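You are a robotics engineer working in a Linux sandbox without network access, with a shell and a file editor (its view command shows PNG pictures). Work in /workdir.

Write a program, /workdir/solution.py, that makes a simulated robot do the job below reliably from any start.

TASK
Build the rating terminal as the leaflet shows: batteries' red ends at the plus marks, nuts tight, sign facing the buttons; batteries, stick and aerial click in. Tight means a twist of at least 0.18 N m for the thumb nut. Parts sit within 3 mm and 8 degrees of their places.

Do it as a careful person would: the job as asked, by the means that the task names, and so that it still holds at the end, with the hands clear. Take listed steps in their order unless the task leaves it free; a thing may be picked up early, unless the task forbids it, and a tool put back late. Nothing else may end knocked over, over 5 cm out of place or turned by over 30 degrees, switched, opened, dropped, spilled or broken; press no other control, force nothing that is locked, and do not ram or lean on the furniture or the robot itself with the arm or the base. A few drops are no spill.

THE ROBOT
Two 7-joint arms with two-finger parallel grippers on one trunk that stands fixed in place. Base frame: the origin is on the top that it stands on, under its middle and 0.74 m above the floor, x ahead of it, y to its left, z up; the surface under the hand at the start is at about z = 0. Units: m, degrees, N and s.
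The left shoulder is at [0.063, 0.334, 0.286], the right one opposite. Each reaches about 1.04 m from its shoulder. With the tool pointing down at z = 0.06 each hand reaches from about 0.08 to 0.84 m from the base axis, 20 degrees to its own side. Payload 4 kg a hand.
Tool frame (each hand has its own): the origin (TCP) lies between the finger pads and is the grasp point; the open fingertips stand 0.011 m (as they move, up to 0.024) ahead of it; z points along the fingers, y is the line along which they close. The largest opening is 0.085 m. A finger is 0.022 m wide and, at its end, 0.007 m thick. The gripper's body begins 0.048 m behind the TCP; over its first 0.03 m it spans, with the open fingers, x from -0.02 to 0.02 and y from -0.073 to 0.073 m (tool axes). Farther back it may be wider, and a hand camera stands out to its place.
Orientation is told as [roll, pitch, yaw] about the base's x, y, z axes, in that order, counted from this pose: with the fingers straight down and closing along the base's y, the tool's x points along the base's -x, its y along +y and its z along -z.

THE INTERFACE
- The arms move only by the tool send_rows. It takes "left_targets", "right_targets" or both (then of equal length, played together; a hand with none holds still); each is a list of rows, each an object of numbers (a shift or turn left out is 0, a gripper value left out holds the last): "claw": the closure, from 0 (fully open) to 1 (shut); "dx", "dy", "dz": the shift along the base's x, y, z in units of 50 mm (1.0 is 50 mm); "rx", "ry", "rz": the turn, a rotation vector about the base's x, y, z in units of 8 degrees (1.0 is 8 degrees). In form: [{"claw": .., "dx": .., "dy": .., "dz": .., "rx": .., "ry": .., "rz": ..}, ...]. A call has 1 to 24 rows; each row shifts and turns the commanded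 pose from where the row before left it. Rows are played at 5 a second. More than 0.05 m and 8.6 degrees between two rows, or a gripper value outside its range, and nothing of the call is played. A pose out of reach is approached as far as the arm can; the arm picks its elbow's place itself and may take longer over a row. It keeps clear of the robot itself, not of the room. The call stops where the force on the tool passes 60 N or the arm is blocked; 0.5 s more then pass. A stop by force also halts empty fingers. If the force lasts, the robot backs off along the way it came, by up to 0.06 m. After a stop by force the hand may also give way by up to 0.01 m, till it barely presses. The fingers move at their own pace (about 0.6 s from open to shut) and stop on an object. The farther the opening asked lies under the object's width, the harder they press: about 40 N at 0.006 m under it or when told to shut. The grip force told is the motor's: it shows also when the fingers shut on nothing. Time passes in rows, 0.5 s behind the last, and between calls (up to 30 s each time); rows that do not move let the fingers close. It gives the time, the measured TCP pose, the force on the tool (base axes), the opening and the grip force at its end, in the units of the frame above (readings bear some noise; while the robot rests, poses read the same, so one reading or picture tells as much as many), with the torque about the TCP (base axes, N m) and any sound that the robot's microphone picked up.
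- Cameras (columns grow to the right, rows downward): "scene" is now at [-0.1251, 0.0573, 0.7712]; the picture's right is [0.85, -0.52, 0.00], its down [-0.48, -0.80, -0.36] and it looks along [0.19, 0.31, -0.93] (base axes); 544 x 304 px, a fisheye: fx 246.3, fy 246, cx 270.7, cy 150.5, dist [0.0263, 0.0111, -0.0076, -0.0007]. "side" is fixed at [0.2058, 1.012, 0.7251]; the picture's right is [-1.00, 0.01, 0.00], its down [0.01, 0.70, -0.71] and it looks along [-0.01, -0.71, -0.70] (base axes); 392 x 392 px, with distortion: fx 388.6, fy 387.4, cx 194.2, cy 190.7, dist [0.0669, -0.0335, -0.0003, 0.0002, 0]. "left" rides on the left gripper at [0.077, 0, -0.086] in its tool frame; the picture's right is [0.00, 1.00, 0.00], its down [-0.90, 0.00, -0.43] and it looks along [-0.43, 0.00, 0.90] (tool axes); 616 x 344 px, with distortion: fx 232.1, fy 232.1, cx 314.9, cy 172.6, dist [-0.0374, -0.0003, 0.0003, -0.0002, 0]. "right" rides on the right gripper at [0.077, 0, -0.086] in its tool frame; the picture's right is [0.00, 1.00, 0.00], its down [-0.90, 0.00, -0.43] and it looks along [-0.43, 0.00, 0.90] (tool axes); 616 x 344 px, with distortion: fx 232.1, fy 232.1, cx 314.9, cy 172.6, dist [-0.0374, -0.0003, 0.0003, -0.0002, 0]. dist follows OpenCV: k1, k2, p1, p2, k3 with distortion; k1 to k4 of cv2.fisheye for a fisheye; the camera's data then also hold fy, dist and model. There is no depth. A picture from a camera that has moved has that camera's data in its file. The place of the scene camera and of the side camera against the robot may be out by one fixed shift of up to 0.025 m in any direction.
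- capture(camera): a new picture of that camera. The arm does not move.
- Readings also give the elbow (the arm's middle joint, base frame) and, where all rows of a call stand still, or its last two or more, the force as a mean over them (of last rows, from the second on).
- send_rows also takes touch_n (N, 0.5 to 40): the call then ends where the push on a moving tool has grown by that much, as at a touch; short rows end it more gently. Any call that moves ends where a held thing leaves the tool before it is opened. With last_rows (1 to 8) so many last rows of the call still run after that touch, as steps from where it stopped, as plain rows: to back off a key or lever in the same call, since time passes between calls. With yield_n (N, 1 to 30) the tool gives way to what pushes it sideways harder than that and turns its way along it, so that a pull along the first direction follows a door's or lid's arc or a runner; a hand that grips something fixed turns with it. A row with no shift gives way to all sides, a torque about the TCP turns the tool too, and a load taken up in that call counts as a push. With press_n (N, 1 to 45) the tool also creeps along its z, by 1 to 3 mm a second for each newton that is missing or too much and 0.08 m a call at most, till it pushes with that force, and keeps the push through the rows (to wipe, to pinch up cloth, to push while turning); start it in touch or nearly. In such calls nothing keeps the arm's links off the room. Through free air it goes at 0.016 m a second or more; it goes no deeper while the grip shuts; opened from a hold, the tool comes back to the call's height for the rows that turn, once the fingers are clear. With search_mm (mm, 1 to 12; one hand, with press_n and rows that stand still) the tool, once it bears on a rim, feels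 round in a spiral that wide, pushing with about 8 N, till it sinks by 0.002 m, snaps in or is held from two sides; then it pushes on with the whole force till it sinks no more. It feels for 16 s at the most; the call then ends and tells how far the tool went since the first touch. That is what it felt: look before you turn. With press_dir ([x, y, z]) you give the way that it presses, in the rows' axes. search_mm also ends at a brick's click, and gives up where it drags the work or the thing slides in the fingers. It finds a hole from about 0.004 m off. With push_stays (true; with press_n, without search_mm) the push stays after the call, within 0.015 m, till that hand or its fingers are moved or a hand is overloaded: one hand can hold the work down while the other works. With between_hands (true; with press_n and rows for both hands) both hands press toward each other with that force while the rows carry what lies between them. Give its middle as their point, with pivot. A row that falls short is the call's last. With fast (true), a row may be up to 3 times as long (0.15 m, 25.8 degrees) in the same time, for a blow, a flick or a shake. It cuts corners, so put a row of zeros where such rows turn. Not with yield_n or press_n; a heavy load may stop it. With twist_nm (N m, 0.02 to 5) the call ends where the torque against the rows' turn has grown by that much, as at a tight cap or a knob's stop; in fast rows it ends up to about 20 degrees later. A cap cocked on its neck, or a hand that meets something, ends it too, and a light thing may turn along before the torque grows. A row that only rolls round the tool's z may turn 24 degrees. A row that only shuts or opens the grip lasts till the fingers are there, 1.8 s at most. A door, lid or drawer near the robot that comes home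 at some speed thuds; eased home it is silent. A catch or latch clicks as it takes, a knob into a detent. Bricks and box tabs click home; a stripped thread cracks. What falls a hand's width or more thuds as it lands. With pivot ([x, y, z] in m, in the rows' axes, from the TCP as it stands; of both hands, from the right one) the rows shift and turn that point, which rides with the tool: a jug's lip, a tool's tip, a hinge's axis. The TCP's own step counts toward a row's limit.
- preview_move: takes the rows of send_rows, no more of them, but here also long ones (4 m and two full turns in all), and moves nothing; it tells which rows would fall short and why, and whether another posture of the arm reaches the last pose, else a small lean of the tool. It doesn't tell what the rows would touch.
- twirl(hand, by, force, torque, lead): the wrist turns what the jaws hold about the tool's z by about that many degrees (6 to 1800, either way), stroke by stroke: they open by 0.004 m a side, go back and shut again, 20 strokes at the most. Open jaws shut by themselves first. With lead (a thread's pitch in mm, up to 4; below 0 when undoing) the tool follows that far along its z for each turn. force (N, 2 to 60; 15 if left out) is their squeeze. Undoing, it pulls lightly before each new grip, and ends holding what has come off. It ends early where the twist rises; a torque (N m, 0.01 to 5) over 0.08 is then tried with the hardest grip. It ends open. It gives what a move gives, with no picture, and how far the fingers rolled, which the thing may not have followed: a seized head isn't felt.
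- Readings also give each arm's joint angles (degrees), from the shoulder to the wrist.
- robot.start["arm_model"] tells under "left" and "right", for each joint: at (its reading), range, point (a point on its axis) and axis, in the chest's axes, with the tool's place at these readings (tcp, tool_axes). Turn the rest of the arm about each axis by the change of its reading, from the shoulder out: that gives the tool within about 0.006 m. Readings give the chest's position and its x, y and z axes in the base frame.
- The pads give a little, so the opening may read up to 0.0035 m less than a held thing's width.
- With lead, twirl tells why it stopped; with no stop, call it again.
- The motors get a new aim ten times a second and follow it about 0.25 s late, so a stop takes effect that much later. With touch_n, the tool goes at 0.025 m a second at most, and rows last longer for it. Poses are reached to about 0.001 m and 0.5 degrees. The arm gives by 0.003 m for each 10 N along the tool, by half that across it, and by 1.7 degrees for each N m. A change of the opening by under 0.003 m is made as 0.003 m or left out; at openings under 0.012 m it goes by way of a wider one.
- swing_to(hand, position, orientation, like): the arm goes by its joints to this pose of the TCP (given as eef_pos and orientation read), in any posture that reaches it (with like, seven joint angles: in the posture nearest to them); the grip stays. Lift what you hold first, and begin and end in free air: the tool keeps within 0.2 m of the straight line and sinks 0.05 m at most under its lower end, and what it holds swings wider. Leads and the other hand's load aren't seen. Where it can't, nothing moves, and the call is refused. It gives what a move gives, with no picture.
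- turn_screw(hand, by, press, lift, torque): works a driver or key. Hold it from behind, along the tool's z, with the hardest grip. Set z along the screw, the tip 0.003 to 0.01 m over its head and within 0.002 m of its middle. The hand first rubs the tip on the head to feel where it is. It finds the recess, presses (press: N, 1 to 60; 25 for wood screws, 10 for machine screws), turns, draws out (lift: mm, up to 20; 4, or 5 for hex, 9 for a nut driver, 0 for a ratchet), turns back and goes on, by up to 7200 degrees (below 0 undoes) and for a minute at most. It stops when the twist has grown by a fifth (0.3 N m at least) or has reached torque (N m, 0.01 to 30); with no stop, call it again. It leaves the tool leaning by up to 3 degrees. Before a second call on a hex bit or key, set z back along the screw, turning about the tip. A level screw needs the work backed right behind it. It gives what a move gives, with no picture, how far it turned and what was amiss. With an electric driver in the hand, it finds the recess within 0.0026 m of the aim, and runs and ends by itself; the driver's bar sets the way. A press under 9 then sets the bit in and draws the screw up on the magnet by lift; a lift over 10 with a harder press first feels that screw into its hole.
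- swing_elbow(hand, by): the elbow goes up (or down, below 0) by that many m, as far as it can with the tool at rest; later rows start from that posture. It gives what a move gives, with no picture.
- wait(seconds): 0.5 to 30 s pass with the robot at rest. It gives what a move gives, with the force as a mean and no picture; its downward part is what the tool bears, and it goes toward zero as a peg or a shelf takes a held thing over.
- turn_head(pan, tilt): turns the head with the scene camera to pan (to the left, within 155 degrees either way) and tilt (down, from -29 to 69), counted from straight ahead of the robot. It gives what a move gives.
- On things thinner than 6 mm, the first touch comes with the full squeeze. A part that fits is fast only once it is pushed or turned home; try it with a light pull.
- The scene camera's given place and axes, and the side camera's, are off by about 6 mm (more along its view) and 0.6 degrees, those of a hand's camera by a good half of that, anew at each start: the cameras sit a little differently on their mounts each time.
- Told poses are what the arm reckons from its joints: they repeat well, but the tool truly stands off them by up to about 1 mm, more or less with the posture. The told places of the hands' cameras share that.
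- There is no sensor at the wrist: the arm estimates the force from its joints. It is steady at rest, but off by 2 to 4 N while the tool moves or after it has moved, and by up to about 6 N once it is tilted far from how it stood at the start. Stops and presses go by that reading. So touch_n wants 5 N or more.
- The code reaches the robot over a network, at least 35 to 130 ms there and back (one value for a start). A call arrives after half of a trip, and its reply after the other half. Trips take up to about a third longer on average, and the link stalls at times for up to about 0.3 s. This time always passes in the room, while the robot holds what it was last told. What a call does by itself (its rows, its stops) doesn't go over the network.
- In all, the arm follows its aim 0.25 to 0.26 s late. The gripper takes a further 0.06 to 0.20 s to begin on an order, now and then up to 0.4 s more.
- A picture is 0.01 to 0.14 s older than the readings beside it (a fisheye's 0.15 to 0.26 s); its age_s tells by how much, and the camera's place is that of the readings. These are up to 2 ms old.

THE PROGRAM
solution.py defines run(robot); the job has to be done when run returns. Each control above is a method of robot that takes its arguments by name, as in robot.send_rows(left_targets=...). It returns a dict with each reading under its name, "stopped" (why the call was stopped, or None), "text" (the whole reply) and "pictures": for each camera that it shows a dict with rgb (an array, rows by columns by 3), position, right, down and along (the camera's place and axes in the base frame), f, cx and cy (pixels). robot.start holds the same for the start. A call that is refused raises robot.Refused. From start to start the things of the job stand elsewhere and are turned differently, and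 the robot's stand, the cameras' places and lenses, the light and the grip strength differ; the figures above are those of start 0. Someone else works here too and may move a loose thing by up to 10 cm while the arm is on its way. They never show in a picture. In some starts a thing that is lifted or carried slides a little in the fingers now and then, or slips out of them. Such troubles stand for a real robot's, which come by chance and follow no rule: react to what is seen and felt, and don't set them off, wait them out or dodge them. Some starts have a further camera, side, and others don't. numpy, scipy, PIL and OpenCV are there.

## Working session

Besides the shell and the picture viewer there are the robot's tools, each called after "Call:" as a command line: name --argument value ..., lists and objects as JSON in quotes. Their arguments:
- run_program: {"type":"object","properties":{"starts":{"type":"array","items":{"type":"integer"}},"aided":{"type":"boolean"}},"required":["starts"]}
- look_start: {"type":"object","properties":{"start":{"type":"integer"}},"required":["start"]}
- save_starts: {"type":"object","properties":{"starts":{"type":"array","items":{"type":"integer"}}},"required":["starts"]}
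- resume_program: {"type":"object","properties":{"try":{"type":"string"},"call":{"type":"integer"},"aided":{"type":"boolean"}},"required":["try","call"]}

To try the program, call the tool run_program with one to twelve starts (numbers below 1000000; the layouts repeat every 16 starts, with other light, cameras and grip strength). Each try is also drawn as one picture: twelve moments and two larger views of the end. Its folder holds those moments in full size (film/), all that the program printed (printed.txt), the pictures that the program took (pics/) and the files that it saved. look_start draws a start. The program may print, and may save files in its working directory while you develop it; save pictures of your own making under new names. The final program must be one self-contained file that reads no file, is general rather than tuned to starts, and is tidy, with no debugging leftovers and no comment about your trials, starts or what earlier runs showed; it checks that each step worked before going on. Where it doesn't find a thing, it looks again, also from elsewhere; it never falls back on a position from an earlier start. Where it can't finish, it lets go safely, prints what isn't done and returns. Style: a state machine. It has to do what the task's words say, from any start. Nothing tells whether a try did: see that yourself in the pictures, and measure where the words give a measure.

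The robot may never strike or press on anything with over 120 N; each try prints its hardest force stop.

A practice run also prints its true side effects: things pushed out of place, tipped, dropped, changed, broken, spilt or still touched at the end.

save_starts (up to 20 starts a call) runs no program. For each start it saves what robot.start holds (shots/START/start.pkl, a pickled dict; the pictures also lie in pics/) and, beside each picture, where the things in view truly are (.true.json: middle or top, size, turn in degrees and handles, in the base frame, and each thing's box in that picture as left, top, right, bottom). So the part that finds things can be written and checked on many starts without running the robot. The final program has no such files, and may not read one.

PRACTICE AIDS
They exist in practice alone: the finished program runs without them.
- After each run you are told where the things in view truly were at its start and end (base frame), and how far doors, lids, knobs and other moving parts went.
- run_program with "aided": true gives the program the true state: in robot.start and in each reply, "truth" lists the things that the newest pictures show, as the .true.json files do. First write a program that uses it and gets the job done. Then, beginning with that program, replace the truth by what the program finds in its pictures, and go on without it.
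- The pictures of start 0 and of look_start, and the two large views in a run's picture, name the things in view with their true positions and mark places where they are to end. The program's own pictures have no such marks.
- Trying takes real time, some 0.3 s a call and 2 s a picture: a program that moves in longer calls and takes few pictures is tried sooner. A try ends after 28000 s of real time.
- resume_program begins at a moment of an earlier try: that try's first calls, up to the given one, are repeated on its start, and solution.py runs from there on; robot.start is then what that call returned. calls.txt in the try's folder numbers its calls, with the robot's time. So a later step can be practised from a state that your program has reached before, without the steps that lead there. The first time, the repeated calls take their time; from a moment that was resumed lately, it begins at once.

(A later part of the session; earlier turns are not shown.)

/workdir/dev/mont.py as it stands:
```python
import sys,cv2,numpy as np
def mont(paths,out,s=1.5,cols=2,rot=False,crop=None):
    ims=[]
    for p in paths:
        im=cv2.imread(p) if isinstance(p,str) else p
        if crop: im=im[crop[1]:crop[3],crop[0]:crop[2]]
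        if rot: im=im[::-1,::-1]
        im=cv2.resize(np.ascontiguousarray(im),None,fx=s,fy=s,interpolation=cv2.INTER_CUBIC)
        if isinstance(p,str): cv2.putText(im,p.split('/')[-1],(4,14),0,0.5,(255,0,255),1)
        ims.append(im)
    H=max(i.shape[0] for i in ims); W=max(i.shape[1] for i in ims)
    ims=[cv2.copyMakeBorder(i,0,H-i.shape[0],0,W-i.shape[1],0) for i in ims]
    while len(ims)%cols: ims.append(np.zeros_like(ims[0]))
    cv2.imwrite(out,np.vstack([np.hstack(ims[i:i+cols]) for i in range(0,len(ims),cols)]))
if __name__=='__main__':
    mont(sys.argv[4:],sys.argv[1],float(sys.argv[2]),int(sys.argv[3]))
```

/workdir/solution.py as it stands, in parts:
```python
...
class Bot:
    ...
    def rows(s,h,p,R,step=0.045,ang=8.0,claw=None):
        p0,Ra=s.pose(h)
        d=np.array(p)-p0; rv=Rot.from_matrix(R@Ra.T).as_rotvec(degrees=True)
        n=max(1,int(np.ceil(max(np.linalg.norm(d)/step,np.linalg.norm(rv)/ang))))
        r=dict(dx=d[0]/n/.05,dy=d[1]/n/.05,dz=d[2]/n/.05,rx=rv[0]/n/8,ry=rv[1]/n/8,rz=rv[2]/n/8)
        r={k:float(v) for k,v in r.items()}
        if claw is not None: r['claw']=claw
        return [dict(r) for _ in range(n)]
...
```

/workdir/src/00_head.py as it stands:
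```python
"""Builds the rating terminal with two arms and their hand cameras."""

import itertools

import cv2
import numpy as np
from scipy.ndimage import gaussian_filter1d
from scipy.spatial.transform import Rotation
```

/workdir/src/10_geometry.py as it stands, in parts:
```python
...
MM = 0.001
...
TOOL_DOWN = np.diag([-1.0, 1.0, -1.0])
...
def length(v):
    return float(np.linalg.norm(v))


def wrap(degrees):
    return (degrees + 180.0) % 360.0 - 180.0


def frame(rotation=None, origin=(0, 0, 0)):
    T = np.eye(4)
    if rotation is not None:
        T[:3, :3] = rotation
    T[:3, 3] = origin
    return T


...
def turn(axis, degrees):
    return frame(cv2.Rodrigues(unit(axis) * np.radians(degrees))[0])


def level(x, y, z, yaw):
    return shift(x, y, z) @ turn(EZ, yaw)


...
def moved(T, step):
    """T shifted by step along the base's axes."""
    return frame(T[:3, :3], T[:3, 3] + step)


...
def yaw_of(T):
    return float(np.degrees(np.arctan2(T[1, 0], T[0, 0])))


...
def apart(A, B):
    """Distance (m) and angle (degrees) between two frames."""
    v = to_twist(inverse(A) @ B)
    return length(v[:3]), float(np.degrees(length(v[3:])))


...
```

```bash
cd /workdir
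cat > dev/x.py <<'E'
# experiment helpers (dev only)
import pickle,time
def tip(w): return 0.011+np.sqrt(.0575**2-(w/2-.0057)**2)-.044
def claw(w): return float(np.clip(1-w/0.085,0,1))
def down(x,y,z,yaw): return level(x,y,z,yaw)@frame(TOOL_DOWN)
BASE={'left':np.array([.06,.33]),'right':np.array([.06,-.33])}
class X:
    def __init__(s,robot): s.r=robot; s.last=robot.start; s.log=[]
    def pose(s,h): return frame(Rotation.from_euler('xyz',s.last[h+'_orientation'],degrees=True).as_matrix()@TOOL_DOWN,s.last[h+'_eef_pos'])
    def row(s,A,B,**k):
        d=(B[:3,3]-A[:3,3])/.05; r=Rotation.from_matrix(B[:3,:3]@A[:3,:3].T).as_rotvec(degrees=True)/8
        return dict(zip(('dx','dy','dz','rx','ry','rz'),map(float,np.r_[d,r])),**k)
    def send(s,h,rows,**k):
        for i in range(0,len(rows),24):
            s.last=s.r.send_rows(**{h+'_targets':rows[i:i+24]},**k)
            if s.last['stopped']: print('  STOP',s.last['stopped']); break
    def line(s,h,B,step=.045,ang=8,**k):
        A=s.pose(h); d,a=apart(A,B); n=max(1,int(np.ceil(max(d/step,a/ang))))
        s.send(h,[{q:v/n for q,v in s.row(A,B).items()}]*n,**k)
    def j7(s,h,T):
        d=T[:2,3]-BASE[h]; return wrap(180+yaw_of(T@frame(TOOL_DOWN))-np.degrees(np.arctan2(d[1],d[0])))
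    def transit(s,h,B,z=.17):
        A=s.pose(h); P=[A]
        def add(T):
            a=P[-1]; d,an=apart(a,T); n=max(1,int(np.ceil(max(d/.045,an/8)))); rv=Rotation.from_matrix(T[:3,:3]@a[:3,:3].T).as_rotvec()
            for i in range(1,n+1): P.append(frame(Rotation.from_rotvec(rv*i/n).as_matrix()@a[:3,:3],a[:3,3]+(T[:3,3]-a[:3,3])*i/n))
        pol=lambda T:np.array([length(T[:2,3]-BASE[h]),np.degrees(np.arctan2(*(T[:2,3]-BASE[h])[::-1])),s.j7(h,T)])
        a,b=pol(A),pol(B)
        add(moved(A,(0,0,max(0,z-A[2,3]))))
        z0=P[-1][2,3]; z1=max(z,B[2,3])
        for t in np.linspace(0,1,1+int(np.ceil(max(abs(b[0]-a[0])/.035,abs(b[1]-a[1])/3.5,abs(b[2]+b[1]-a[2]-a[1])/7.5,abs(z1-z0)/.03,1))))[1:]:
            r,az,j=a+(b-a)*t; add(down(*(BASE[h]+r*np.array([np.cos(np.radians(az)),np.sin(np.radians(az))])),z0+(z1-z0)*t,j-180+az))
        add(B)
        s.send(h,[s.row(p,q) for p,q in zip(P,P[1:])]); s.err(h,B,'transit')
    def err(s,h,B,tag):
        A=s.pose(h); print(f'{tag:10s}{h[0]} t={s.last["time"]:.1f} e',np.round((A[:3,3]-B[:3,3])*1e3,1),np.round(Rotation.from_matrix(A[:3,:3]@B[:3,:3].T).as_rotvec(degrees=True),1),'z',round(A[2,3]*1e3,1),'F',s.last[h+'_wrist_force'],'w',s.last[h+'_grip_width'],s.last[h+'_grasp_force'],[l for l in s.last['text'].split('\n') if not l.startswith(('left','right','chest','head','time'))])
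    def settle(s,h,B,n=4,tol=(.00025,.15),quiet=True):
        for i in range(n):
            d,a=apart(s.pose(h),B)
            if d<tol[0] and a<tol[1]: break
            s.line(h,B)
            if not quiet: s.err(h,B,'settle')
        if quiet: s.err(h,B,f'settled{i}')
    def grip(s,h,w): s.send(h,[{'claw':claw(w)}]); s.err(h,s.pose(h),'grip')
    def cap(s,c,tag=''):
        r=s.r.capture(camera=c)
        s.log.append(dict(tag=tag,cam=c,pic=r['pictures'][c],read={k:v for k,v in s.last.items() if k not in('pictures',)},truth=r.get('truth')))
        pickle.dump(s.log,open('log.pkl','wb')); return r
    def truth(s,r,name): return [(t['centre'],t['yaw'],t['tilt']) for t in r.get('truth',[]) if name in t['name']]
    def pick(s,h,G,w0,up=.05,w=0):
        s.transit(h,moved(G,(0,0,up))); s.grip(h,w0); s.settle(h,moved(G,(0,0,up)),2); s.cap(h,'prepick'); s.line(h,G,.02); s.settle(h,G,2); s.grip(h,w); s.line(h,moved(G,(0,0,up)),.015); s.err(h,moved(G,(0,0,up)),'lifted')
CASE=level(.3013,.271,0,-71.13)
def C(x,y,z,yaw=0): return CASE@down(x*MM,y*MM,z,yaw)
E
cat > dev/mk.sh <<'E'
#!/bin/bash
cd /workdir; cat src/00_head.py src/10_geometry.py dev/x.py $1 > solution.py
E
chmod +x dev/mk.sh
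cat > dev/e1.py <<'E'
def run(robot):
    x=X(robot); h='right'
    x.transit('left',down(.36,.58,.3,0))
    # battery on table at (.194,-.188) yaw -90 (red end toward -y)
    G=down(.194,-.188,.0015+tip(.014),-90)
    x.pick(h,G,.035); x.cap(h,'bat_held')
    P=C(67,36,.0015+tip(.014)+.0105)
    x.transit(h,moved(P,(0,0,.03))); x.settle(h,moved(P,(0,0,.03)),5,quiet=False); x.cap(h,'bat_hover')
    x.line(h,moved(P,(0,0,.015)),.01); x.err(h,P,'low')
    x.line(h,moved(P,(0,0,-.004)),.003,touch_n=6); x.err(h,P,'touch')
    for n in (10,20,30,40):
        x.send(h,[{}]*5,press_n=n); x.err(h,P,f'press{n}')
    r=x.cap(h,'bat_in'); print(x.truth(r,'battery'))
    x.grip(h,.026); x.line(h,moved(P,(0,0,.05)),.02); r=x.cap(h,'bat_done'); print(x.truth(r,'battery'))
    # battery on the tray at (.397,.06) yaw 98
    G=down(.397,.06,.012+.0015+tip(.014),98)
    x.pick(h,G,.028); x.cap(h,'bat_held')
    P=C(0,37.5,.0015+tip(.014)+.0105)
    x.transit(h,moved(P,(0,0,.03))); x.settle(h,moved(P,(0,0,.03)),5,quiet=False); x.cap(h,'bat_hover')
    x.line(h,moved(P,(0,0,.015)),.01); x.err(h,P,'low')
    x.line(h,moved(P,(0,0,-.004)),.003,touch_n=6); x.err(h,P,'touch')
    for n in (10,20,30,40):
        x.send(h,[{}]*5,press_n=n); x.err(h,P,f'press{n}')
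    x.grip(h,.026); x.line(h,moved(P,(0,0,.05)),.02); r=x.cap(h,'bat_done'); print(x.truth(r,'battery'))
    x.transit(h,down(.3,-.1,.2,0))
    # board
    h='left'
    G=down(.373,.579,.014+.003+.001+tip(.018),-92+180)
    x.pick(h,G,.032,.06); x.cap(h,'board_held')
    P=C(0,-34,.0105+.003+.001+tip(.018),0)
    P=CASE@down(0,-.034,P[2,3],0)
    print('dL',length(P[:2,3]-BASE['left']),x.j7(h,P),x.j7(h,G))
    x.transit(h,moved(P,(0,0,.05))); x.settle(h,moved(P,(0,0,.05)),5,quiet=False); x.cap(h,'board_hover'); x.cap('right','board_hover')
E
dev/mk.sh dev/e1.py
```

```text
(no output)
```

Call:
run_program --starts '[0]' --aided true

```text
start 0: the program ran to its end; ended at 114 s after 80 calls; force stops 1, the hardest at 82 N; side effects: rt board is still touched; picture: runs/006_start0/film.png
truly, at the start (base frame, m): terminal case middle [0.303, 0.271, 0.022], turned -71.0 degrees; switch board middle [0.373, 0.579, 0.02], turned -92.0 degrees; face plate middle [0.183, 0.601, 0.024], turned -153.0 degrees; one-star button middle [0.114, -0.076, 0.015], turned -27.0 degrees; two-star button middle [0.145, 0.188, 0.015], turned 175.0 degrees; three-star button middle [0.215, -0.125, 0.02], turned -90.0 degrees; four-star button middle [0.087, 0.032, 0.015], turned 72.0 degrees; five-star button middle [0.215, -0.025, 0.02], turned -90.0 degrees; counter sign middle [0.38, -0.025, 0.05], turned -90.0 degrees; battery middle [0.138, 0.246, 0.007], turned -24.0 degrees; battery middle [0.397, 0.06, 0.019], turned 98.0 degrees; battery middle [0.194, -0.188, 0.007], turned -90.0 degrees; thumb nut middle [0.281, 0.02, 0.019], turned -9.0 degrees; thumb nut middle [0.296, -0.053, 0.019], turned -127.0 degrees; memory stick middle [0.37,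 0.065, 0.025], turned -90.0 degrees; aerial middle [0.37, -0.115, 0.052], turned -90.0 degrees
truly, at the end (base frame, m): terminal case middle [0.303, 0.271, 0.022], turned -71.0 degrees; switch board middle [0.268, 0.261, 0.066], turned 109.0 degrees; face plate middle [0.183, 0.601, 0.024], turned -153.0 degrees; one-star button middle [0.114, -0.076, 0.015], turned -27.0 degrees; two-star button middle [0.145, 0.188, 0.015], turned 175.0 degrees; three-star button middle [0.214, -0.126, 0.02], turned -89.0 degrees; four-star button middle [0.087, 0.032, 0.015], turned 72.0 degrees; five-star button middle [0.213, -0.026, 0.02], turned -89.0 degrees; counter sign middle [0.377, -0.024, 0.05], turned -89.0 degrees; battery middle [0.138, 0.246, 0.007], turned -24.0 degrees; battery middle [0.337, 0.283, 0.019], turned -71.0 degrees; battery middle [0.194, -0.188, 0.007], turned -90.0 degrees; thumb nut middle [0.278, 0.02, 0.019], turned -8.0 degrees; thumb nut middle [0.294, -0.053, 0.019], turned -127.0 degrees; memory stick middle [0.366, 0.066, 0.025], turned -89.0 degrees; aerial middle [0.369, -0.114, 0.052], turned -89.0 degrees
ps so far: 1, the hardest at 82 N']
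press20   r t=73.8 e [0.1 0.2 1.6] [ 0.   0.  -0.1] z 38.1 F [-2.3, -10.3, 19.0] w 0.0139 39.8 ['heard: snap', 'stops so far: 1, the hardest at 82 N']
press30   r t=75.4 e [0.1 0.4 1.2] [-0.1 -0.1 -0.1] z 37.7 F [-4.9, -14.2, 29.8] w 0.0139 40.0 ['stops so far: 1, the hardest at 82 N']
press40   r t=77.1 e [-0.3  1.9 -4. ] [ 0.1  0.  -0.1] z 32.5 F [-5.7, -15.3, 39.3] w 0.0137 39.8 ['stops so far: 1, the hardest at 82 N']
grip      r t=78.5 e [0. 0. 0.] [0. 0. 0.] z 32.3 F [2.5, -0.9, -0.5] w 0.0264 0.1 ['stops so far: 1, the hardest at 82 N']
[([0.138, 0.246, 0.007], -24.0, 100), ([0.337, 0.283, 0.019], -71.0, 1), ([0.194, -0.188, 0.007], -90.0, 0)]
transit   r t=83.6 e [ 0.6 -0.4  0. ] [-0.1 -0.3  0.2] z 200.0 F [0.2, 0.3, -0.2] w 0.0264 0.1 ['stops so far: 1, the hardest at 82 N']
transit   l t=92.9 e [-2.   1.1  0.4] [0.  0.1 0. ] z 102.8 F [-0.8, 0.5, 1.0] w 0.0852 0.1 ['stops so far: 1, the hardest at 82 N']
grip      l t=94.4 e [0. 0. 0.] [0. 0. 0.] z 103.3 F [-0.9, 0.5, 1.3] w 0.0319 0.1 ['stops so far: 1, the hardest at 82 N']
settled1  l t=96.0 e [ 0.5  0.7 -0.3] [ 0.1 -0.   0. ] z 102.1 F [-1.2, 1.2, 0.6] w 0.0319 0.1 ['stops so far: 1, the hardest at 82 N']
settled1  l t=99.1 e [0.4 0.9 0.6] [-0.4  0.2 -0. ] z 43.0 F [-1.5, -0.8, 0.5] w 0.0319 0.0 ['stops so far: 1, the hardest at 82 N']
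grip      l t=100.2 e [0. 0. 0.] [0. 0. 0.] z 42.9 F [-1.7, -1.0, 0.6] w 0.018 39.8 ['stops so far: 1, the hardest at 82 N']
lifted    l t=101.6 e [ 0.2 -0.7  0.3] [ 0.1 -0.1 -0. ] z 102.7 F [-1.3, -0.9, -0.7] w 0.018 39.6 ['stops so far: 1, the hardest at 82 N']
dL 0.22053056772048252 127.37574575803563 -130.5032016716708
transit   l t=109.3 e [-0.   0.9 -0. ] [ 0.  -0.1 -0.1] z 88.9 F [-2.6, -1.8, 1.5] w 0.018 40.1 ['stops so far: 1, the hardest at 82 N']
settle    l t=110.1 e [-0.  -0.3 -0.6] [ 0.  -0.1 -0.2] z 88.3 F [-3.2, -1.6, 1.3] w 0.018 39.8 ['stops so far: 1, the hardest at 82 N']
settle    l t=110.9 e [ 0.1 -0.7  0.3] [ 0.  -0.1  0.3] z 89.2 F [-2.7, -0.8, 0.8] w 0.018 40.1 ['stops so far: 1, the hardest at 82 N']
settle    l t=111.8 e [ 0.2  0.6 -0. ] [-0.2  0.5  0. ] z 88.9 F [-0.1, -0.6, 0.9] w 0.018 39.6 ['stops so far: 1, the hardest at 82 N']
settle    l t=112.6 e [-0.4 -0.2 -0.4] [ 0.1 -0.3  0. ] z 88.5 F [-1.2, -0.1, 0.8] w 0.018 39.7 ['stops so far: 1, the hardest at 82 N']
settle    l t=113.5 e [0.4 0.2 0.3] [-0.1  0.4  0.1] z 89.2 F [-2.2, 0.0, 1.4] w 0.018 39.9 ['stops so far: 1, the hardest at 82 N']
```

```bash
cd /workdir && head -42 runs/006_start0/printed.txt | sed "s/'stops so far[^']*'//" | cut -c1-220; cd dev; python -c "
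import pickle,numpy as np,cv2
from mont import mont
L=pickle.load(open('../runs/006_start0/log.pkl','rb'))
print([e['tag'] for e in L])
mont([L[i]['pic']['rgb'][::-1,::-1,::-1] for i in (0,1,5,6,7,8,10,11)],'../v/a.png',1.3,2)
"
```

```text
transit   l t=2.8 e [-0.1  0.3 -0.1] [ 0.  -0.2  0. ] z 299.9 F [-1.6, -1.1, -0.3] w 0.0852 0.1 []
transit   r t=7.0 e [-0.2 -0.6 39.6] [-0.1 -0.1  0. ] z 115.6 F [-0.9, -1.4, -2.5] w 0.0852 0.0 []
grip      r t=8.3 e [0. 0. 0.] [0. 0. 0.] z 115.7 F [-0.6, -1.2, -2.9] w 0.0348 0.0 []
settled1  r t=11.3 e [-0.2  0.5 32.6] [ 0.  -0.2 -0. ] z 108.6 F [0.2, -1.5, -1.7] w 0.0348 0.0 []
settled1  r t=14.5 e [ 1.2  1.4 78.7] [0.2 0.  0.1] z 104.7 F [0.7, -1.6, -2.3] w 0.0348 0.2 []
grip      r t=15.8 e [0. 0. 0.] [0. 0. 0.] z 104.7 F [1.0, -1.2, -2.5] w 0.0 32.1 []
lifted    r t=17.1 e [ 2.   1.6 22.5] [-0.3  0.5 -0. ] z 98.5 F [0.6, -1.5, -1.9] w 0.0 31.5 []
transit   r t=21.5 e [-0.3  0.8  0.7] [ 0.1 -0.4 -0.1] z 67.2 F [1.0, -2.0, -1.6] w 0.0 32.1 []
settle    r t=22.4 e [ 0.2 -0.9 -0.5] [ 0.1  0.4 -0.2] z 66.0 F [0.4, -1.0, -0.5] w 0.0 32.3 []
settle    r t=23.2 e [-0.1  0.3  0.5] [-0.3 -0.   0.3] z 67.0 F [1.1, -1.6, -1.3] w 0.0 32.2 []
settle    r t=24.0 e [-0.1  0.3 -0.4] [ 0.2 -0.3 -0.2] z 66.1 F [0.1, -1.7, -1.1] w 0.0 32.6 []
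settle    r t=24.9 e [-0.3  0.6  0.7] [ 0.1  0.4 -0.2] z 67.2 F [0.0, -1.6, -1.1] w 0.0 32.5 []
settle    r t=25.9 e [ 1.2 -0.6 -0.1] [-0.1 -0.4  0.1] z 66.4 F [1.1, -1.6, -1.3] w 0.0 31.7 []
low       r t=27.0 e [-1.2  0.3 14.4] [0.1 0.1 0.1] z 50.9 F [1.7, -1.1, -0.5] w 0.0 32.2 []
touch     r t=29.1 e [ 0.4  0.3 -0.4] [0.1 0.  0.1] z 36.1 F [1.3, -2.1, 3.3] w 0.0 31.8 []
press10   r t=30.7 e [ 0.4  0.3 -0.5] [ 0.  -0.1  0.1] z 36.0 F [0.6, -5.4, 9.5] w 0.0 31.8 []
press20   r t=32.4 e [ 0.4  0.3 -0.5] [ 0.1 -0.2  0.1] z 36.0 F [-1.5, -9.4, 19.7] w 0.0 32.4 []
press30   r t=34.0 e [ 0.4  0.4 -0.5] [ 0.1 -0.3  0.1] z 36.0 F [-3.1, -13.5, 30.3] w 0.0 30.3 []
press40   r t=35.7 e [ 0.5  0.5 -0.5] [-0.1 -0.1  0.1] z 36.0 F [-4.3, -18.5, 39.7] w 0.0 32.8 []
[([0.138, 0.246, 0.007], -24.0, 100), ([0.397, 0.06, 0.019], 98.0, 0), ([0.194, -0.188, 0.007], -90.0, 0)]
grip      r t=37.4 e [0. 0. 0.] [0. 0. 0.] z 35.8 F [1.7, -0.1, -0.8] w 0.0259 0.0 []
[([0.138, 0.246, 0.007], -24.0, 100), ([0.397, 0.06, 0.019], 98.0, 0), ([0.194, -0.188, 0.007], -90.0, 0)]
transit   r t=46.5 e [-0.9 -0.1 -0.8] [-0.  -0.4  0.1] z 87.2 F [1.5, -0.9, -1.0] w 0.0259 0.0 []
grip      r t=47.9 e [0. 0. 0.] [0. 0. 0.] z 87.7 F [1.0, -0.7, -1.6] w 0.0288 0.1 []
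settled1  r t=49.6 e [-0.4  0.3  0.5] [-0.2  0.3 -0.3] z 88.5 F [1.8, 0.0, 0.0] w 0.0288 0.0 []
  STOP stopped in row 1 (right hand): the force on the tool passed its limit at 82 N (the readings are from after the stop); the commanded pose is now the measured one
settled1  r t=52.7 e [-0.2  0.3  0.1] [ 0.2 -0.6 -0. ] z 38.1 F [3.0, -0.2, -0.2] w 0.0288 0.0 []
grip      r t=54.0 e [0. 0. 0.] [0. 0. 0.] z 38.0 F [1.4, -0.3, -0.5] w 0.0139 40.0 []
lifted    r t=55.4 e [0.8 0.  0.2] [-0.1  0.1 -0.4] z 88.2 F [1.4, -0.1, 0.1] w 0.0139 40.2 []
transit   r t=63.2 e [-0.5 -0.  -1. ] [ 0.1 -0.2  0.3] z 65.5 F [-0.4, -1.2, -2.4] w 0.0139 39.8 []
settle    r t=64.1 e [ 0.7 -0.3  0.8] [-0.3  0.1 -0.2] z 67.3 F [-1.8, -1.2, -1.9] w 0.0139 39.4 []
settle    r t=64.9 e [-0.7  0.4  0.1] [0.3 0.2 0.4] z 66.6 F [-1.6, -1.1, -1.7] w 0.0139 39.3 []
settle    r t=65.8 e [ 0.1 -0.3 -0.3] [ 0.1 -0.2 -0.2] z 66.2 F [-1.2, 0.4, -2.3] w 0.0139 39.6 []
settle    r t=66.6 e [ 0.  -0.2 -0.2] [ 0.1 -0.2 -0.2] z 66.3 F [-1.1, 0.6, -2.1] w 0.0139 39.8 []
settle    r t=67.5 e [-0.7  0.4  0.1] [-0.3  0.1 -0.2] z 66.6 F [-0.2, -1.5, -2.1] w 0.0139 39.7 []
low       r t=68.7 e [-0.3 -0.1 14.8] [0.3 0.2 0.4] z 51.3 F [-0.8, -2.2, 0.2] w 0.0139 40.5 []
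  STOP stopped in row 6 (right hand): the force on the tool changed by as much as was asked; the commanded pose now lies on the row's line, as far along as the tool got
touch     r t=70.5 e [ 0.1 -0.   6.4] [ 0.2 -0.2 -0.1] z 42.9 F [0.7, -1.9, -0.8] w 0.0139 39.7 [, "stopped in row 6 (right hand): the force on the tool changed by as much as was asked; the commanded pose now lies on the
press10   r t=72.2 e [0.1 0.1 6.3] [ 0.2 -0.3 -0.2] z 42.8 F [-1.2, -7.0, 10.1] w 0.0139 39.6 []
press20   r t=73.8 e [0.1 0.2 1.6] [ 0.   0.  -0.1] z 38.1 F [-2.3, -10.3, 19.0] w 0.0139 39.8 ['heard: snap', ]
press30   r t=75.4 e [0.1 0.4 1.2] [-0.1 -0.1 -0.1] z 37.7 F [-4.9, -14.2, 29.8] w 0.0139 40.0 []
press40   r t=77.1 e [-0.3  1.9 -4. ] [ 0.1  0.  -0.1] z 32.5 F [-5.7, -15.3, 39.3] w 0.0137 39.8 []
['prepick', 'bat_held', 'bat_hover', 'bat_in', 'bat_done', 'prepick', 'bat_held', 'bat_hover', 'bat_done', 'prepick', 'board_held', 'board_hover', 'board_hover']
```

View /workdir/v/a.png

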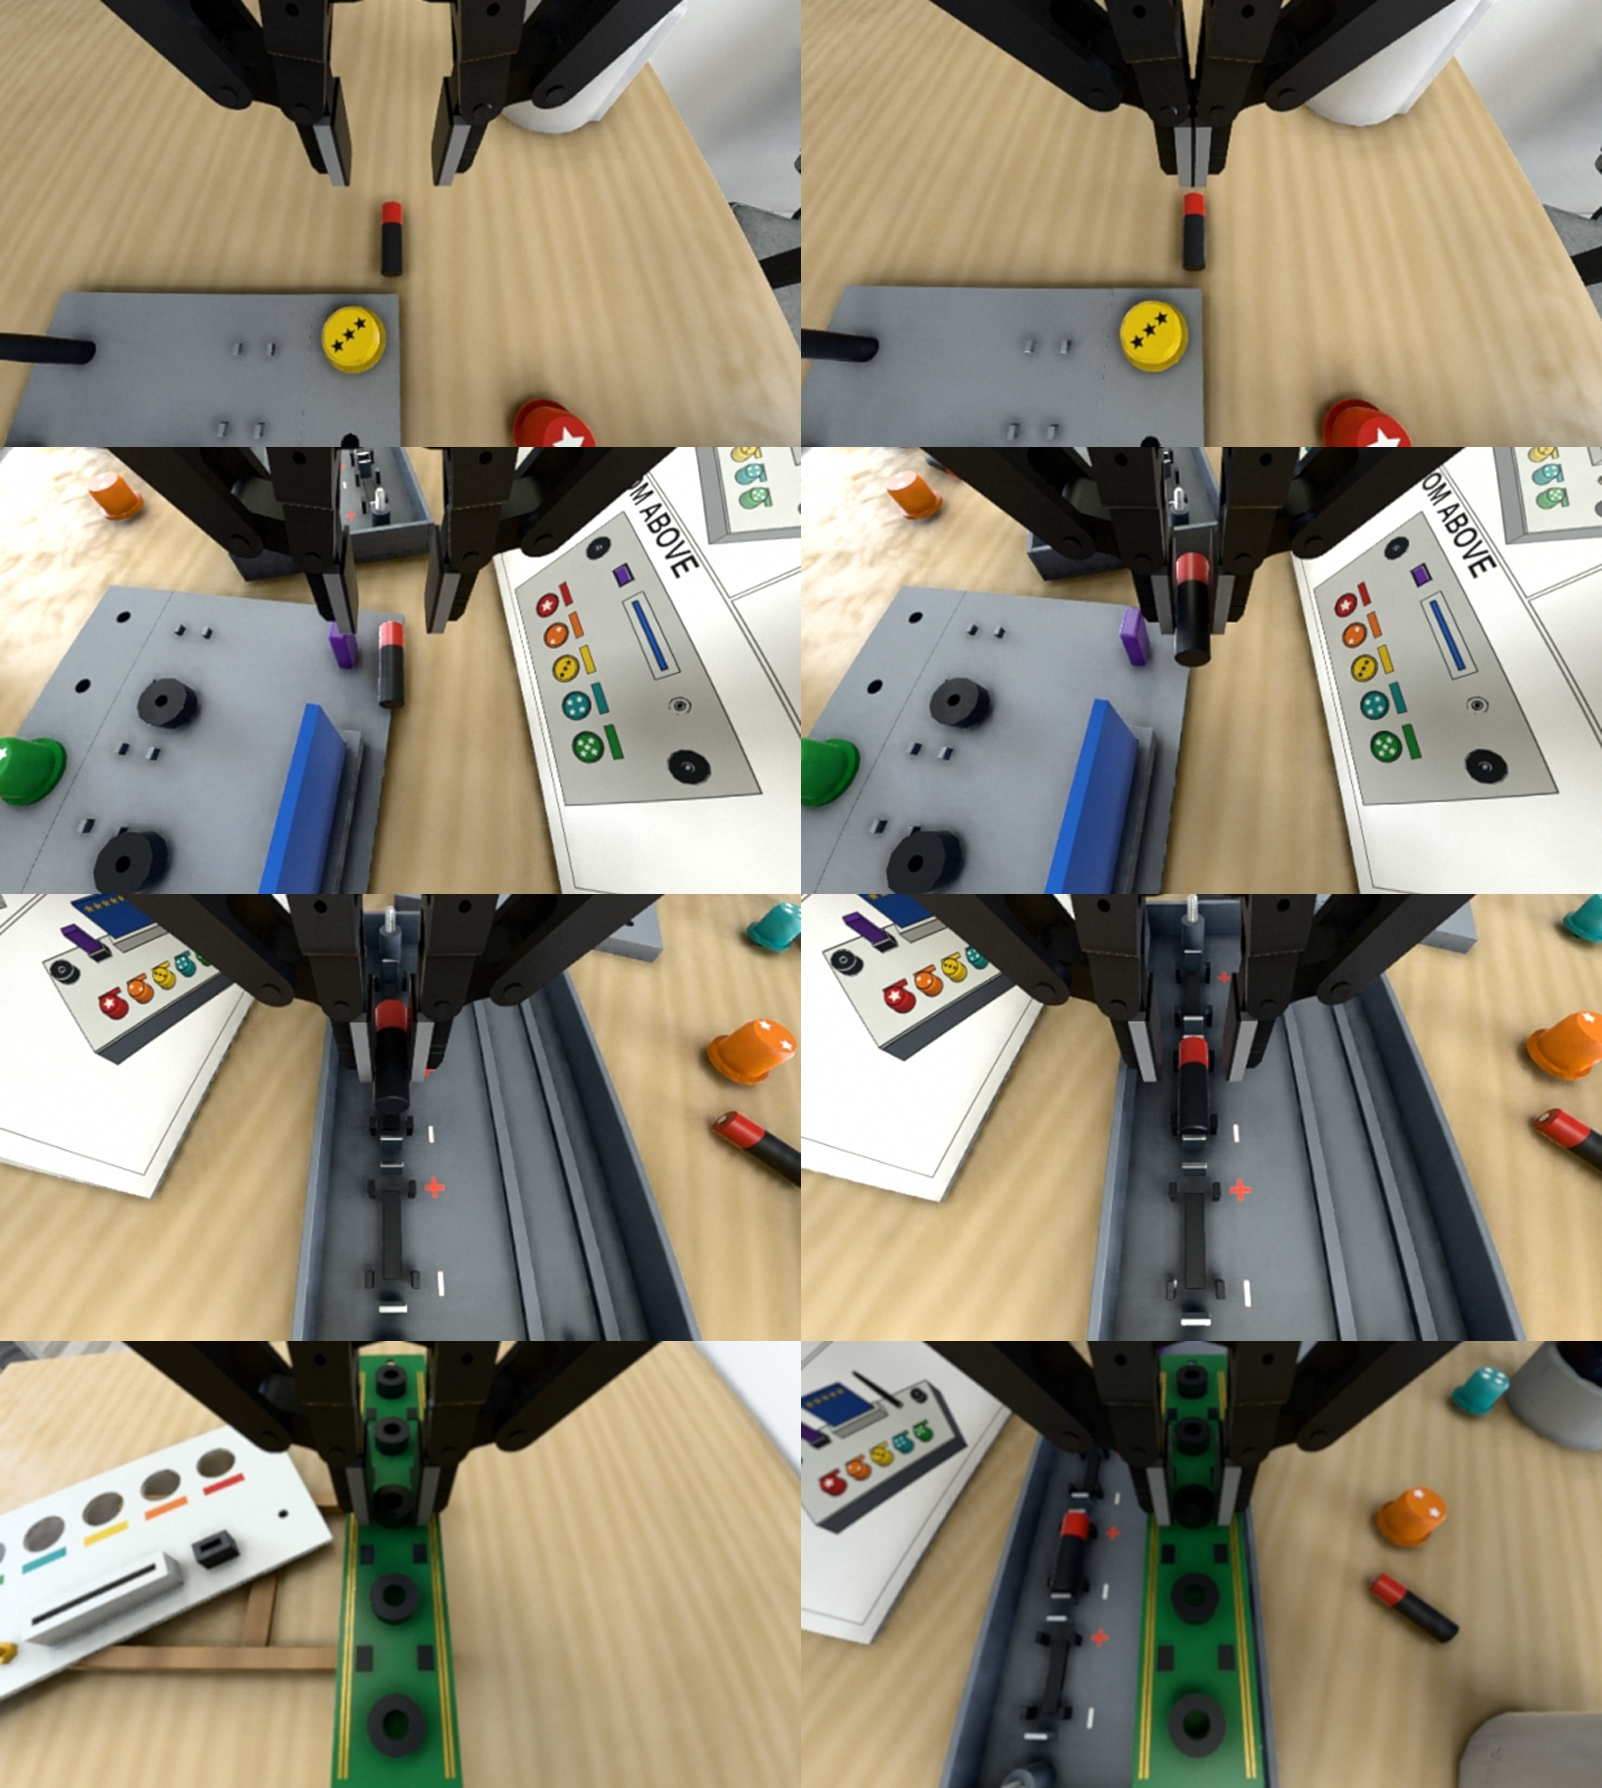

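```bash
cd /workdir && cat > dev/e2.py <<'E'
def run(robot):
    x=X(robot); h='right'; rng=np.random.default_rng(0)
    cmd=[x.pose(h)]
    def go(Ts,tag,**k):
        P=[cmd[0]]+Ts
        x.send(h,[x.row(p,q) for p,q in zip(P,P[1:])],**k); cmd[0]=Ts[-1]
        A=x.pose(h); return np.r_[(A[:3,3]-B[:3,3])*1e3,Rotation.from_matrix(A[:3,:3]@B[:3,:3].T).as_rotvec(degrees=True)]
    def off(v): return frame(Rotation.from_rotvec(v[3:],degrees=True).as_matrix()@B[:3,:3],B[:3,3]+np.array(v[:3])*1e-3)
    np.set_printoptions(precision=2,suppress=True,linewidth=150)
    B=down(.33,.10,.15,0); A=cmd[0]
    print(go([moved(B,(A[:3,3]-B[:3,3])*t) for t in np.linspace(1,0,7)[1:]],''))
    for ax,st in ((0,.3),(1,.3),(5,.15)):
        out=[]
        for i in list(range(1,7))+list(range(5,-4,-1))+[0]:
            v=np.zeros(6); v[ax]=i*st; e=go([off(v)],''); out.append((i*st,e[ax]))
        print(ax,np.array(out).T)
    for mode in ('plain','wait','dither','ditherz','slow'):
        E=[]
        for i in range(8):
            v=rng.normal(size=6)*[10,10,10,2,2,2]; go([off(v)],'')
            if mode=='plain': T=[B]
            if mode=='wait': T=[B]*10
            if mode=='slow': T=[off(v*t) for t in (.5,.25,.12,.06,.03,.015,0,0)]
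            if mode=='dither': T=[off(v*(-.6)**k*.15) for k in range(1,7) for _ in (0,1)]+[B]
            if mode=='ditherz': T=[off(np.array([0,0,z,0,0,0])) for z in (20,20,15,10,5,2,0,0)]
            E.append(go(T,''))
        print(mode,'mean',np.mean(E,0),'sd',np.std(E,0))
        if mode in('plain',): print(np.array(E))
E
dev/mk.sh dev/e2.py
```

```text
(no output)
```

Call:
run_program --starts '[0]'

```text
start 0: the program ran to its end; ended at 167 s after 129 calls; force stops 0; side effects: none; picture: runs/007_start0/film.png
truly, at the start (base frame, m): terminal case middle [0.303, 0.271, 0.022], turned -71.0 degrees; switch board middle [0.373, 0.579, 0.02], turned -92.0 degrees; face plate middle [0.183, 0.601, 0.024], turned -153.0 degrees; one-star button middle [0.114, -0.076, 0.015], turned -27.0 degrees; two-star button middle [0.145, 0.188, 0.015], turned 175.0 degrees; three-star button middle [0.215, -0.125, 0.02], turned -90.0 degrees; four-star button middle [0.087, 0.032, 0.015], turned 72.0 degrees; five-star button middle [0.215, -0.025, 0.02], turned -90.0 degrees; counter sign middle [0.38, -0.025, 0.05], turned -90.0 degrees; battery middle [0.138, 0.246, 0.007], turned -24.0 degrees; battery middle [0.397, 0.06, 0.019], turned 98.0 degrees; battery middle [0.194, -0.188, 0.007], turned -90.0 degrees; thumb nut middle [0.281, 0.02, 0.019], turned -9.0 degrees; thumb nut middle [0.296, -0.053, 0.019], turned -127.0 degrees; memory stick middle [0.37, 0.065, 0.025], turned -90.0 degrees; aerial middle [0.37, -0.115, 0.052], turned -90.0 degrees
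truly, at the end (base frame, m): terminal case middle [0.303, 0.271, 0.022], turned -71.0 degrees; switch board middle [0.373, 0.579, 0.02], turned -92.0 degrees; face plate middle [0.183, 0.601, 0.024], turned -153.0 degrees; one-star button middle [0.114, -0.076, 0.015], turned -27.0 degrees; two-star button middle [0.145, 0.188, 0.015], turned 175.0 degrees; three-star button middle [0.215, -0.125, 0.02], turned -90.0 degrees; four-star button middle [0.087, 0.032, 0.015], turned 72.0 degrees; five-star button middle [0.215, -0.025, 0.02], turned -90.0 degrees; counter sign middle [0.38, -0.025, 0.05], turned -90.0 degrees; battery middle [0.138, 0.246, 0.007], turned -24.0 degrees; battery middle [0.397, 0.06, 0.019], turned 98.0 degrees; battery middle [0.194, -0.188, 0.007], turned -90.0 degrees; thumb nut middle [0.281, 0.02, 0.019], turned -9.0 degrees; thumb nut middle [0.296, -0.053, 0.019], turned -127.0 degrees; memory stick middle [0.37, 0.065, 0.025], turned -90.0 degrees; aerial middle [0.37, -0.115, 0.052], turned -90.0 degrees
[-0.1 -0.2 -0.5 -0.1  0.2  0. ]
0 [[ 0.3  0.6  0.9  1.2  1.5  1.8  1.5  1.2  0.9  0.6  0.3  0.  -0.3 -0.6 -0.9  0. ]
 [ 0.1  0.2  0.1  1.6  1.5  1.5  1.5  1.5  1.5  0.   0.1  0.1  0.1 -0.8 -0.7  0.4]]
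1 [[ 0.3  0.6  0.9  1.2  1.5  1.8  1.5  1.2  0.9  0.6  0.3  0.  -0.3 -0.6 -0.9  0. ]
 [-0.7 -0.7  0.9  0.8  0.8  1.9  1.6  1.6  0.4  0.4 -0.1 -0.1 -0.9 -0.8 -0.8 -0.8]]
5 [[ 0.15  0.3   0.45  0.6   0.75  0.9   0.75  0.6   0.45  0.3   0.15  0.   -0.15 -0.3  -0.45  0.  ]
 [ 0.    0.    0.5   0.5   0.5   1.    1.    0.5   0.5   0.5   0.    0.    0.    0.   -0.5   0.  ]]
plain mean [-0.14 -0.53 -0.14  0.14  0.09  0.02] sd [0.36 0.25 0.25 0.1  0.11 0.07]
[[-0.2 -0.4 -0.2  0.1  0.1 -0. ]
 [-0.4 -0.9 -0.2  0.1 -0.1  0. ]
 [ 0.3 -0.4 -0.2  0.1  0.   0. ]
 [-0.3 -0.7  0.4  0.3  0.2  0.1]
 [-0.8  0.  -0.2 -0.   0.1  0.1]
 [-0.2 -0.5  0.1  0.1  0.2  0.1]
 [ 0.3 -0.7 -0.3  0.1 -0.  -0.1]
 [ 0.2 -0.6 -0.5  0.3  0.2 -0. ]]
wait mean [ 0.06 -0.51 -0.25  0.02  0.07  0.03] sd [0.3  0.2  0.33 0.17 0.14 0.12]
dither mean [ 0.11 -0.25 -0.26  0.05  0.06  0.07] sd [0.27 0.26 0.24 0.09 0.07 0.14]
ditherz mean [ 0.09 -0.59 -0.22  0.08 -0.   -0.05] sd [0.16 0.3  0.29 0.08 0.07 0.05]
slow mean [ 0.15 -0.29 -0.1   0.19 -0.02  0.04] sd [0.29 0.44 0.23 0.15 0.14 0.18]
```

```bash
cd /workdir
cat > dev/e3.py <<'E'
def run(robot):
    x=X(robot); h='right'
    x.transit('left',down(.32,.45,.32,-90))
    for p in ((.30,-.03,.13,0),(.33,-.03,.14,-60),(.30,0,.13,-120),(.33,-.03,.14,60),(.25,-.06,.075,30),(.25,-.03,.07,-50),(.37,.06,.10,20),(.35,-.10,.13,-100)):
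        x.transit(h,down(*p),.14); x.cap(h,'tray')
    L=frame(Rotation.from_euler('xyz',[0,-60,-90],degrees=True).as_matrix()@TOOL_DOWN,(.32,.25,.27))
    x.line('left',L)
    def show(G,w0,tag,up,w=0):
        x.transit(h,moved(G,(0,0,up)),.16); x.grip(h,w0); x.line(h,G,.02); x.grip(h,w)
        x.line(h,moved(G,(0,0,.004)),.002); x.err(h,G,'pull'); x.line(h,moved(G,(0,0,up)),.01); x.cap(h,tag)
        S=down(.32,.12,.22,0)
        x.transit(h,S,.18); x.cap('left',tag); x.cap(h,tag)
        x.line(h,S@turn(EZ,-50)); x.cap('left',tag)
        x.line(h,S@turn(EY,50)@turn(EZ,0)); x.line(h,S)
        T=turn(EX,35); x.line(h,frame(T[:3,:3]@S[:3,:3],moved(S,(0,0,.02))[:3,3])); x.cap('left',tag); x.line(h,S)
        x.transit(h,moved(G,(0,0,up)),.18); x.line(h,moved(G,(0,0,.02)),.02); x.line(h,G,.005,touch_n=12); x.err(h,G,'back'); x.grip(h,w0); x.line(h,moved(G,(0,0,up)),.02); print(x.truth(x.cap(h,tag+'_back'),tag))
    show(down(.215,-.025,.022+tip(.028),0),.045,'five',.05)
    show(down(.296,-.053,.014+tip(.026),0),.04,'nut',.05)
    show(down(.37,.065,.032+tip(.018),0),.03,'stick',.05)
    show(down(.37,-.115,.045+tip(.012),0),.03,'aerial',.06)
    show(down(.38,-.025,.067+tip(.004),90),.02,'sign',.05)
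E
dev/mk.sh dev/e3.py
```

```text
(no output)
```

Call:
run_program --starts '[0]' --aided true

```text
start 0: the program ran to its end; ended at 216 s after 138 calls; force stops 0; side effects: none; picture: runs/008_start0/film.png
truly, at the start (base frame, m): terminal case middle [0.303, 0.271, 0.022], turned -71.0 degrees; switch board middle [0.373, 0.579, 0.02], turned -92.0 degrees; face plate middle [0.183, 0.601, 0.024], turned -153.0 degrees; one-star button middle [0.114, -0.076, 0.015], turned -27.0 degrees; two-star button middle [0.145, 0.188, 0.015], turned 175.0 degrees; three-star button middle [0.215, -0.125, 0.02], turned -90.0 degrees; four-star button middle [0.087, 0.032, 0.015], turned 72.0 degrees; five-star button middle [0.215, -0.025, 0.02], turned -90.0 degrees; counter sign middle [0.38, -0.025, 0.05], turned -90.0 degrees; battery middle [0.138, 0.246, 0.007], turned -24.0 degrees; battery middle [0.397, 0.06, 0.019], turned 98.0 degrees; battery middle [0.194, -0.188, 0.007], turned -90.0 degrees; thumb nut middle [0.281, 0.02, 0.019], turned -9.0 degrees; thumb nut middle [0.296, -0.053, 0.019], turned -127.0 degrees; memory stick middle [0.37, 0.065, 0.025], turned -90.0 degrees; aerial middle [0.37, -0.115, 0.052], turned -90.0 degrees
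truly, at the end (base frame, m): terminal case middle [0.303, 0.271, 0.022], turned -71.0 degrees; switch board middle [0.373, 0.579, 0.02], turned -92.0 degrees; face plate middle [0.183, 0.601, 0.024], turned -153.0 degrees; one-star button middle [0.114, -0.076, 0.015], turned -27.0 degrees; two-star button middle [0.145, 0.188, 0.015], turned 175.0 degrees; three-star button middle [0.215, -0.125, 0.02], turned -90.0 degrees; four-star button middle [0.087, 0.032, 0.015], turned 72.0 degrees; five-star button middle [0.216, -0.025, 0.02], turned -99.0 degrees; counter sign middle [0.381, -0.025, 0.05], turned -90.0 degrees; battery middle [0.138, 0.246, 0.007], turned -24.0 degrees; battery middle [0.397, 0.06, 0.019], turned 98.0 degrees; battery middle [0.194, -0.188, 0.007], turned -90.0 degrees; thumb nut middle [0.282, 0.02, 0.019], turned -9.0 degrees; thumb nut middle [0.297, -0.053, 0.019], turned -126.0 degrees; memory stick middle [0.37, 0.065, 0.025], turned -90.0 degrees; aerial middle [0.371, -0.115, 0.052], turned -90.0 degrees
   r t=111.7 e [0. 0. 0.] [0. 0. 0.] z 56.9 F [1.7, -0.8, 0.5] w 0.018 39.9 []
pull      r t=112.8 e [-0.3  0.3  4. ] [ 0.  -0.4  0. ] z 60.4 F [2.8, -1.5, -0.7] w 0.018 39.9 []
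transit   r t=116.6 e [ 0.3  0.3 -0.7] [0.1 0.2 0.1] z 219.3 F [0.6, -1.7, -2.3] w 0.018 40.1 []
transit   r t=129.2 e [0.  0.8 0.5] [ 0.1 -0.1 -0.1] z 106.9 F [-0.9, -1.2, -1.4] w 0.018 39.5 []
back      r t=131.6 e [-0.2  0.3  3.1] [-0.1  0.  -0.1] z 59.5 F [-0.2, -1.6, 3.1] w 0.018 39.6 []
grip      r t=133.3 e [0. 0. 0.] [0. 0. 0.] z 59.4 F [0.8, -0.7, -1.9] w 0.0295 0.0 []
[([0.369, 0.065, 0.025], -90.0, 0)]
transit   r t=137.3 e [-0.2 -0.2 -0.7] [ 0.1 -0.1  0.1] z 128.8 F [1.5, 0.7, -0.3] w 0.0295 0.0 []
grip      r t=138.2 e [0. 0. 0.] [0. 0. 0.] z 129.2 F [1.7, 0.7, -0.2] w 0.0295 0.0 []
grip      r t=140.8 e [0. 0. 0.] [0. 0. 0.] z 69.3 F [-0.6, -0.3, 0.8] w 0.0125 39.7 []
pull      r t=142.1 e [0.  0.3 4.3] [0.  0.  0.1] z 73.8 F [-0.9, -0.8, 0.5] w 0.0125 40.1 []
transit   r t=147.1 e [ 0.2 -0.5 -0.4] [-0.1  0.  -0.3] z 219.6 F [0.6, -0.5, -1.5] w 0.0125 39.8 []
transit   r t=160.6 e [-0.4 -0.1 -0.1] [-0.1  0.2  0. ] z 129.4 F [0.9, 1.0, -0.2] w 0.0125 39.6 []
  STOP stopped in row 4 (right hand): the force on the tool changed by as much as was asked; the commanded pose now lies on the row's line, as far along as the tool got
back      r t=163.4 e [0.4 0.3 6.4] [0.3 0.  0. ] z 75.9 F [0.8, 0.2, -0.7] w 0.0125 40.0 ["stopped in row 4 (right hand): the force on the tool changed by as much as was asked; the commanded pose now lies on the row's line, as far along as the tool got"]
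grip      r t=164.4 e [0. 0. 0.] [0. 0. 0.] z 75.9 F [0.9, 0.3, -0.5] w 0.03 0.1 []
[([0.37, -0.115, 0.052], -90.0, 0)]
transit   r t=174.9 e [-0.5 -0.4  0.1] [ 0.3 -0.1 -0.3] z 141.5 F [-0.3, 0.2, 1.4] w 0.03 0.1 []
grip      r t=176.1 e [0. 0. 0.] [0. 0. 0.] z 141.2 F [0.2, 0.1, 1.1] w 0.0199 0.1 []
grip      r t=178.4 e [0. 0. 0.] [0. 0. 0.] z 91.4 F [-1.3, -1.3, -2.6] w 0.0041 36.2 []
pull      r t=179.5 e [0.2 0.1 4.3] [-0.4  0.1  0.3] z 95.7 F [0.5, 0.7, -2.5] w 0.0041 36.1 []
transit   r t=190.4 e [ 0.   0.6 -0.1] [ 0.   0.1 -0.3] z 219.9 F [1.7, 0.2, -1.1] w 0.0041 35.7 []
transit   r t=210.4 e [-0.1 -1.3 -1.4] [-0.1  0.3  0.1] z 140.0 F [0.8, -0.4, 0.0] w 0.0041 35.4 []
back      r t=212.9 e [-0.1  0.5 -0.1] [ 0.2  0.1 -0.1] z 91.3 F [-0.3, -0.6, 0.6] w 0.0041 36.4 []
grip      r t=214.1 e [0. 0. 0.] [0. 0. 0.] z 91.2 F [-0.2, -0.5, 0.2] w 0.0199 0.1 []
[([0.381, -0.025, 0.05], -90.0, 0)]
```

```bash
cd /workdir/dev; grep -E "back|grip" ../runs/008_start0/printed.txt | head -12 | cut -c1-120; python -c "
import pickle,numpy as np,cv2
from mont import mont
L=pickle.load(open('../runs/008_start0/log.pkl','rb'))
print([(i,e['tag'],e['cam'][0]) for i,e in enumerate(L)])
ims=[]
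for k in range(5):
    for j in (1,3,4,0):
        e=L[8+6*k+j]; im=e['pic']['rgb'][::-1,::-1,::-1]
        ims.append(im[95:245,226:376] if e['cam']=='left' else im[60:210,226:376])
mont([ims[4*k+j] for j in range(4) for k in range(5)],'../v/a.png',2.6,5)
"
```

```text
grip      r t=48.8 e [0. 0. 0.] [0. 0. 0.] z 95.3 F [0.4, -0.9, -0.8] w 0.0451 0.0 []
grip      r t=52.2 e [0. 0. 0.] [0. 0. 0.] z 46.0 F [2.2, 0.8, -1.4] w 0.0281 39.8 []
back      r t=73.1 e [-0.4 -0.1  0. ] [ 0.1 -0.1  0. ] z 45.9 F [1.3, 0.6, -0.3] w 0.0276 39.6 []
grip      r t=74.3 e [0. 0. 0.] [0. 0. 0.] z 45.9 F [1.4, 0.7, -0.1] w 0.0451 0.0 []
grip      r t=79.2 e [0. 0. 0.] [0. 0. 0.] z 87.5 F [0.8, -2.6, -1.0] w 0.0403 0.0 []
grip      r t=81.5 e [0. 0. 0.] [0. 0. 0.] z 37.7 F [0.4, -0.4, -0.6] w 0.0257 39.8 []
back      r t=103.6 e [-0.3  0.   0.9] [ 0.1 -0.3  0. ] z 38.9 F [0.0, 0.0, -1.0] w 0.0257 40.3 []
grip      r t=104.6 e [0. 0. 0.] [0. 0. 0.] z 38.9 F [0.4, -0.5, -1.1] w 0.0403 0.0 []
grip      r t=109.4 e [0. 0. 0.] [0. 0. 0.] z 105.7 F [1.8, -0.7, -0.3] w 0.0305 0.1 []
grip      r t=111.7 e [0. 0. 0.] [0. 0. 0.] z 56.9 F [1.7, -0.8, 0.5] w 0.018 39.9 []
back      r t=131.6 e [-0.2  0.3  3.1] [-0.1  0.  -0.1] z 59.5 F [-0.2, -1.6, 3.1] w 0.018 39.6 []
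grip      r t=133.3 e [0. 0. 0.] [0. 0. 0.] z 59.4 F [0.8, -0.7, -1.9] w 0.0295 0.0 []
[(0, 'tray', 'r'), (1, 'tray', 'r'), (2, 'tray', 'r'), (3, 'tray', 'r'), (4, 'tray', 'r'), (5, 'tray', 'r'), (6, 'tray', 'r'), (7, 'tray', 'r'), (8, 'five', 'r'), (9, 'five', 'l'), (10, 'five', 'r'), (11, 'five', 'l'), (12, 'five', 'l'), (13, 'five_back', 'r'), (14, 'nut', 'r'), (15, 'nut', 'l'), (16, 'nut', 'r'), (17, 'nut', 'l'), (18, 'nut', 'l'), (19, 'nut_back', 'r'), (20, 'stick', 'r'), (21, 'stick', 'l'), (22, 'stick', 'r'), (23, 'stick', 'l'), (24, 'stick', 'l'), (25, 'stick_back', 'r'), (26, 'aerial', 'r'), (27, 'aerial', 'l'), (28, 'aerial', 'r'), (29, 'aerial', 'l'), (30, 'aerial', 'l'), (31, 'aerial_back', 'r'), (32, 'sign', 'r'), (33, 'sign', 'l'), (34, 'sign', 'r'), (35, 'sign', 'l'), (36, 'sign', 'l'), (37, 'sign_back', 'r')]
```

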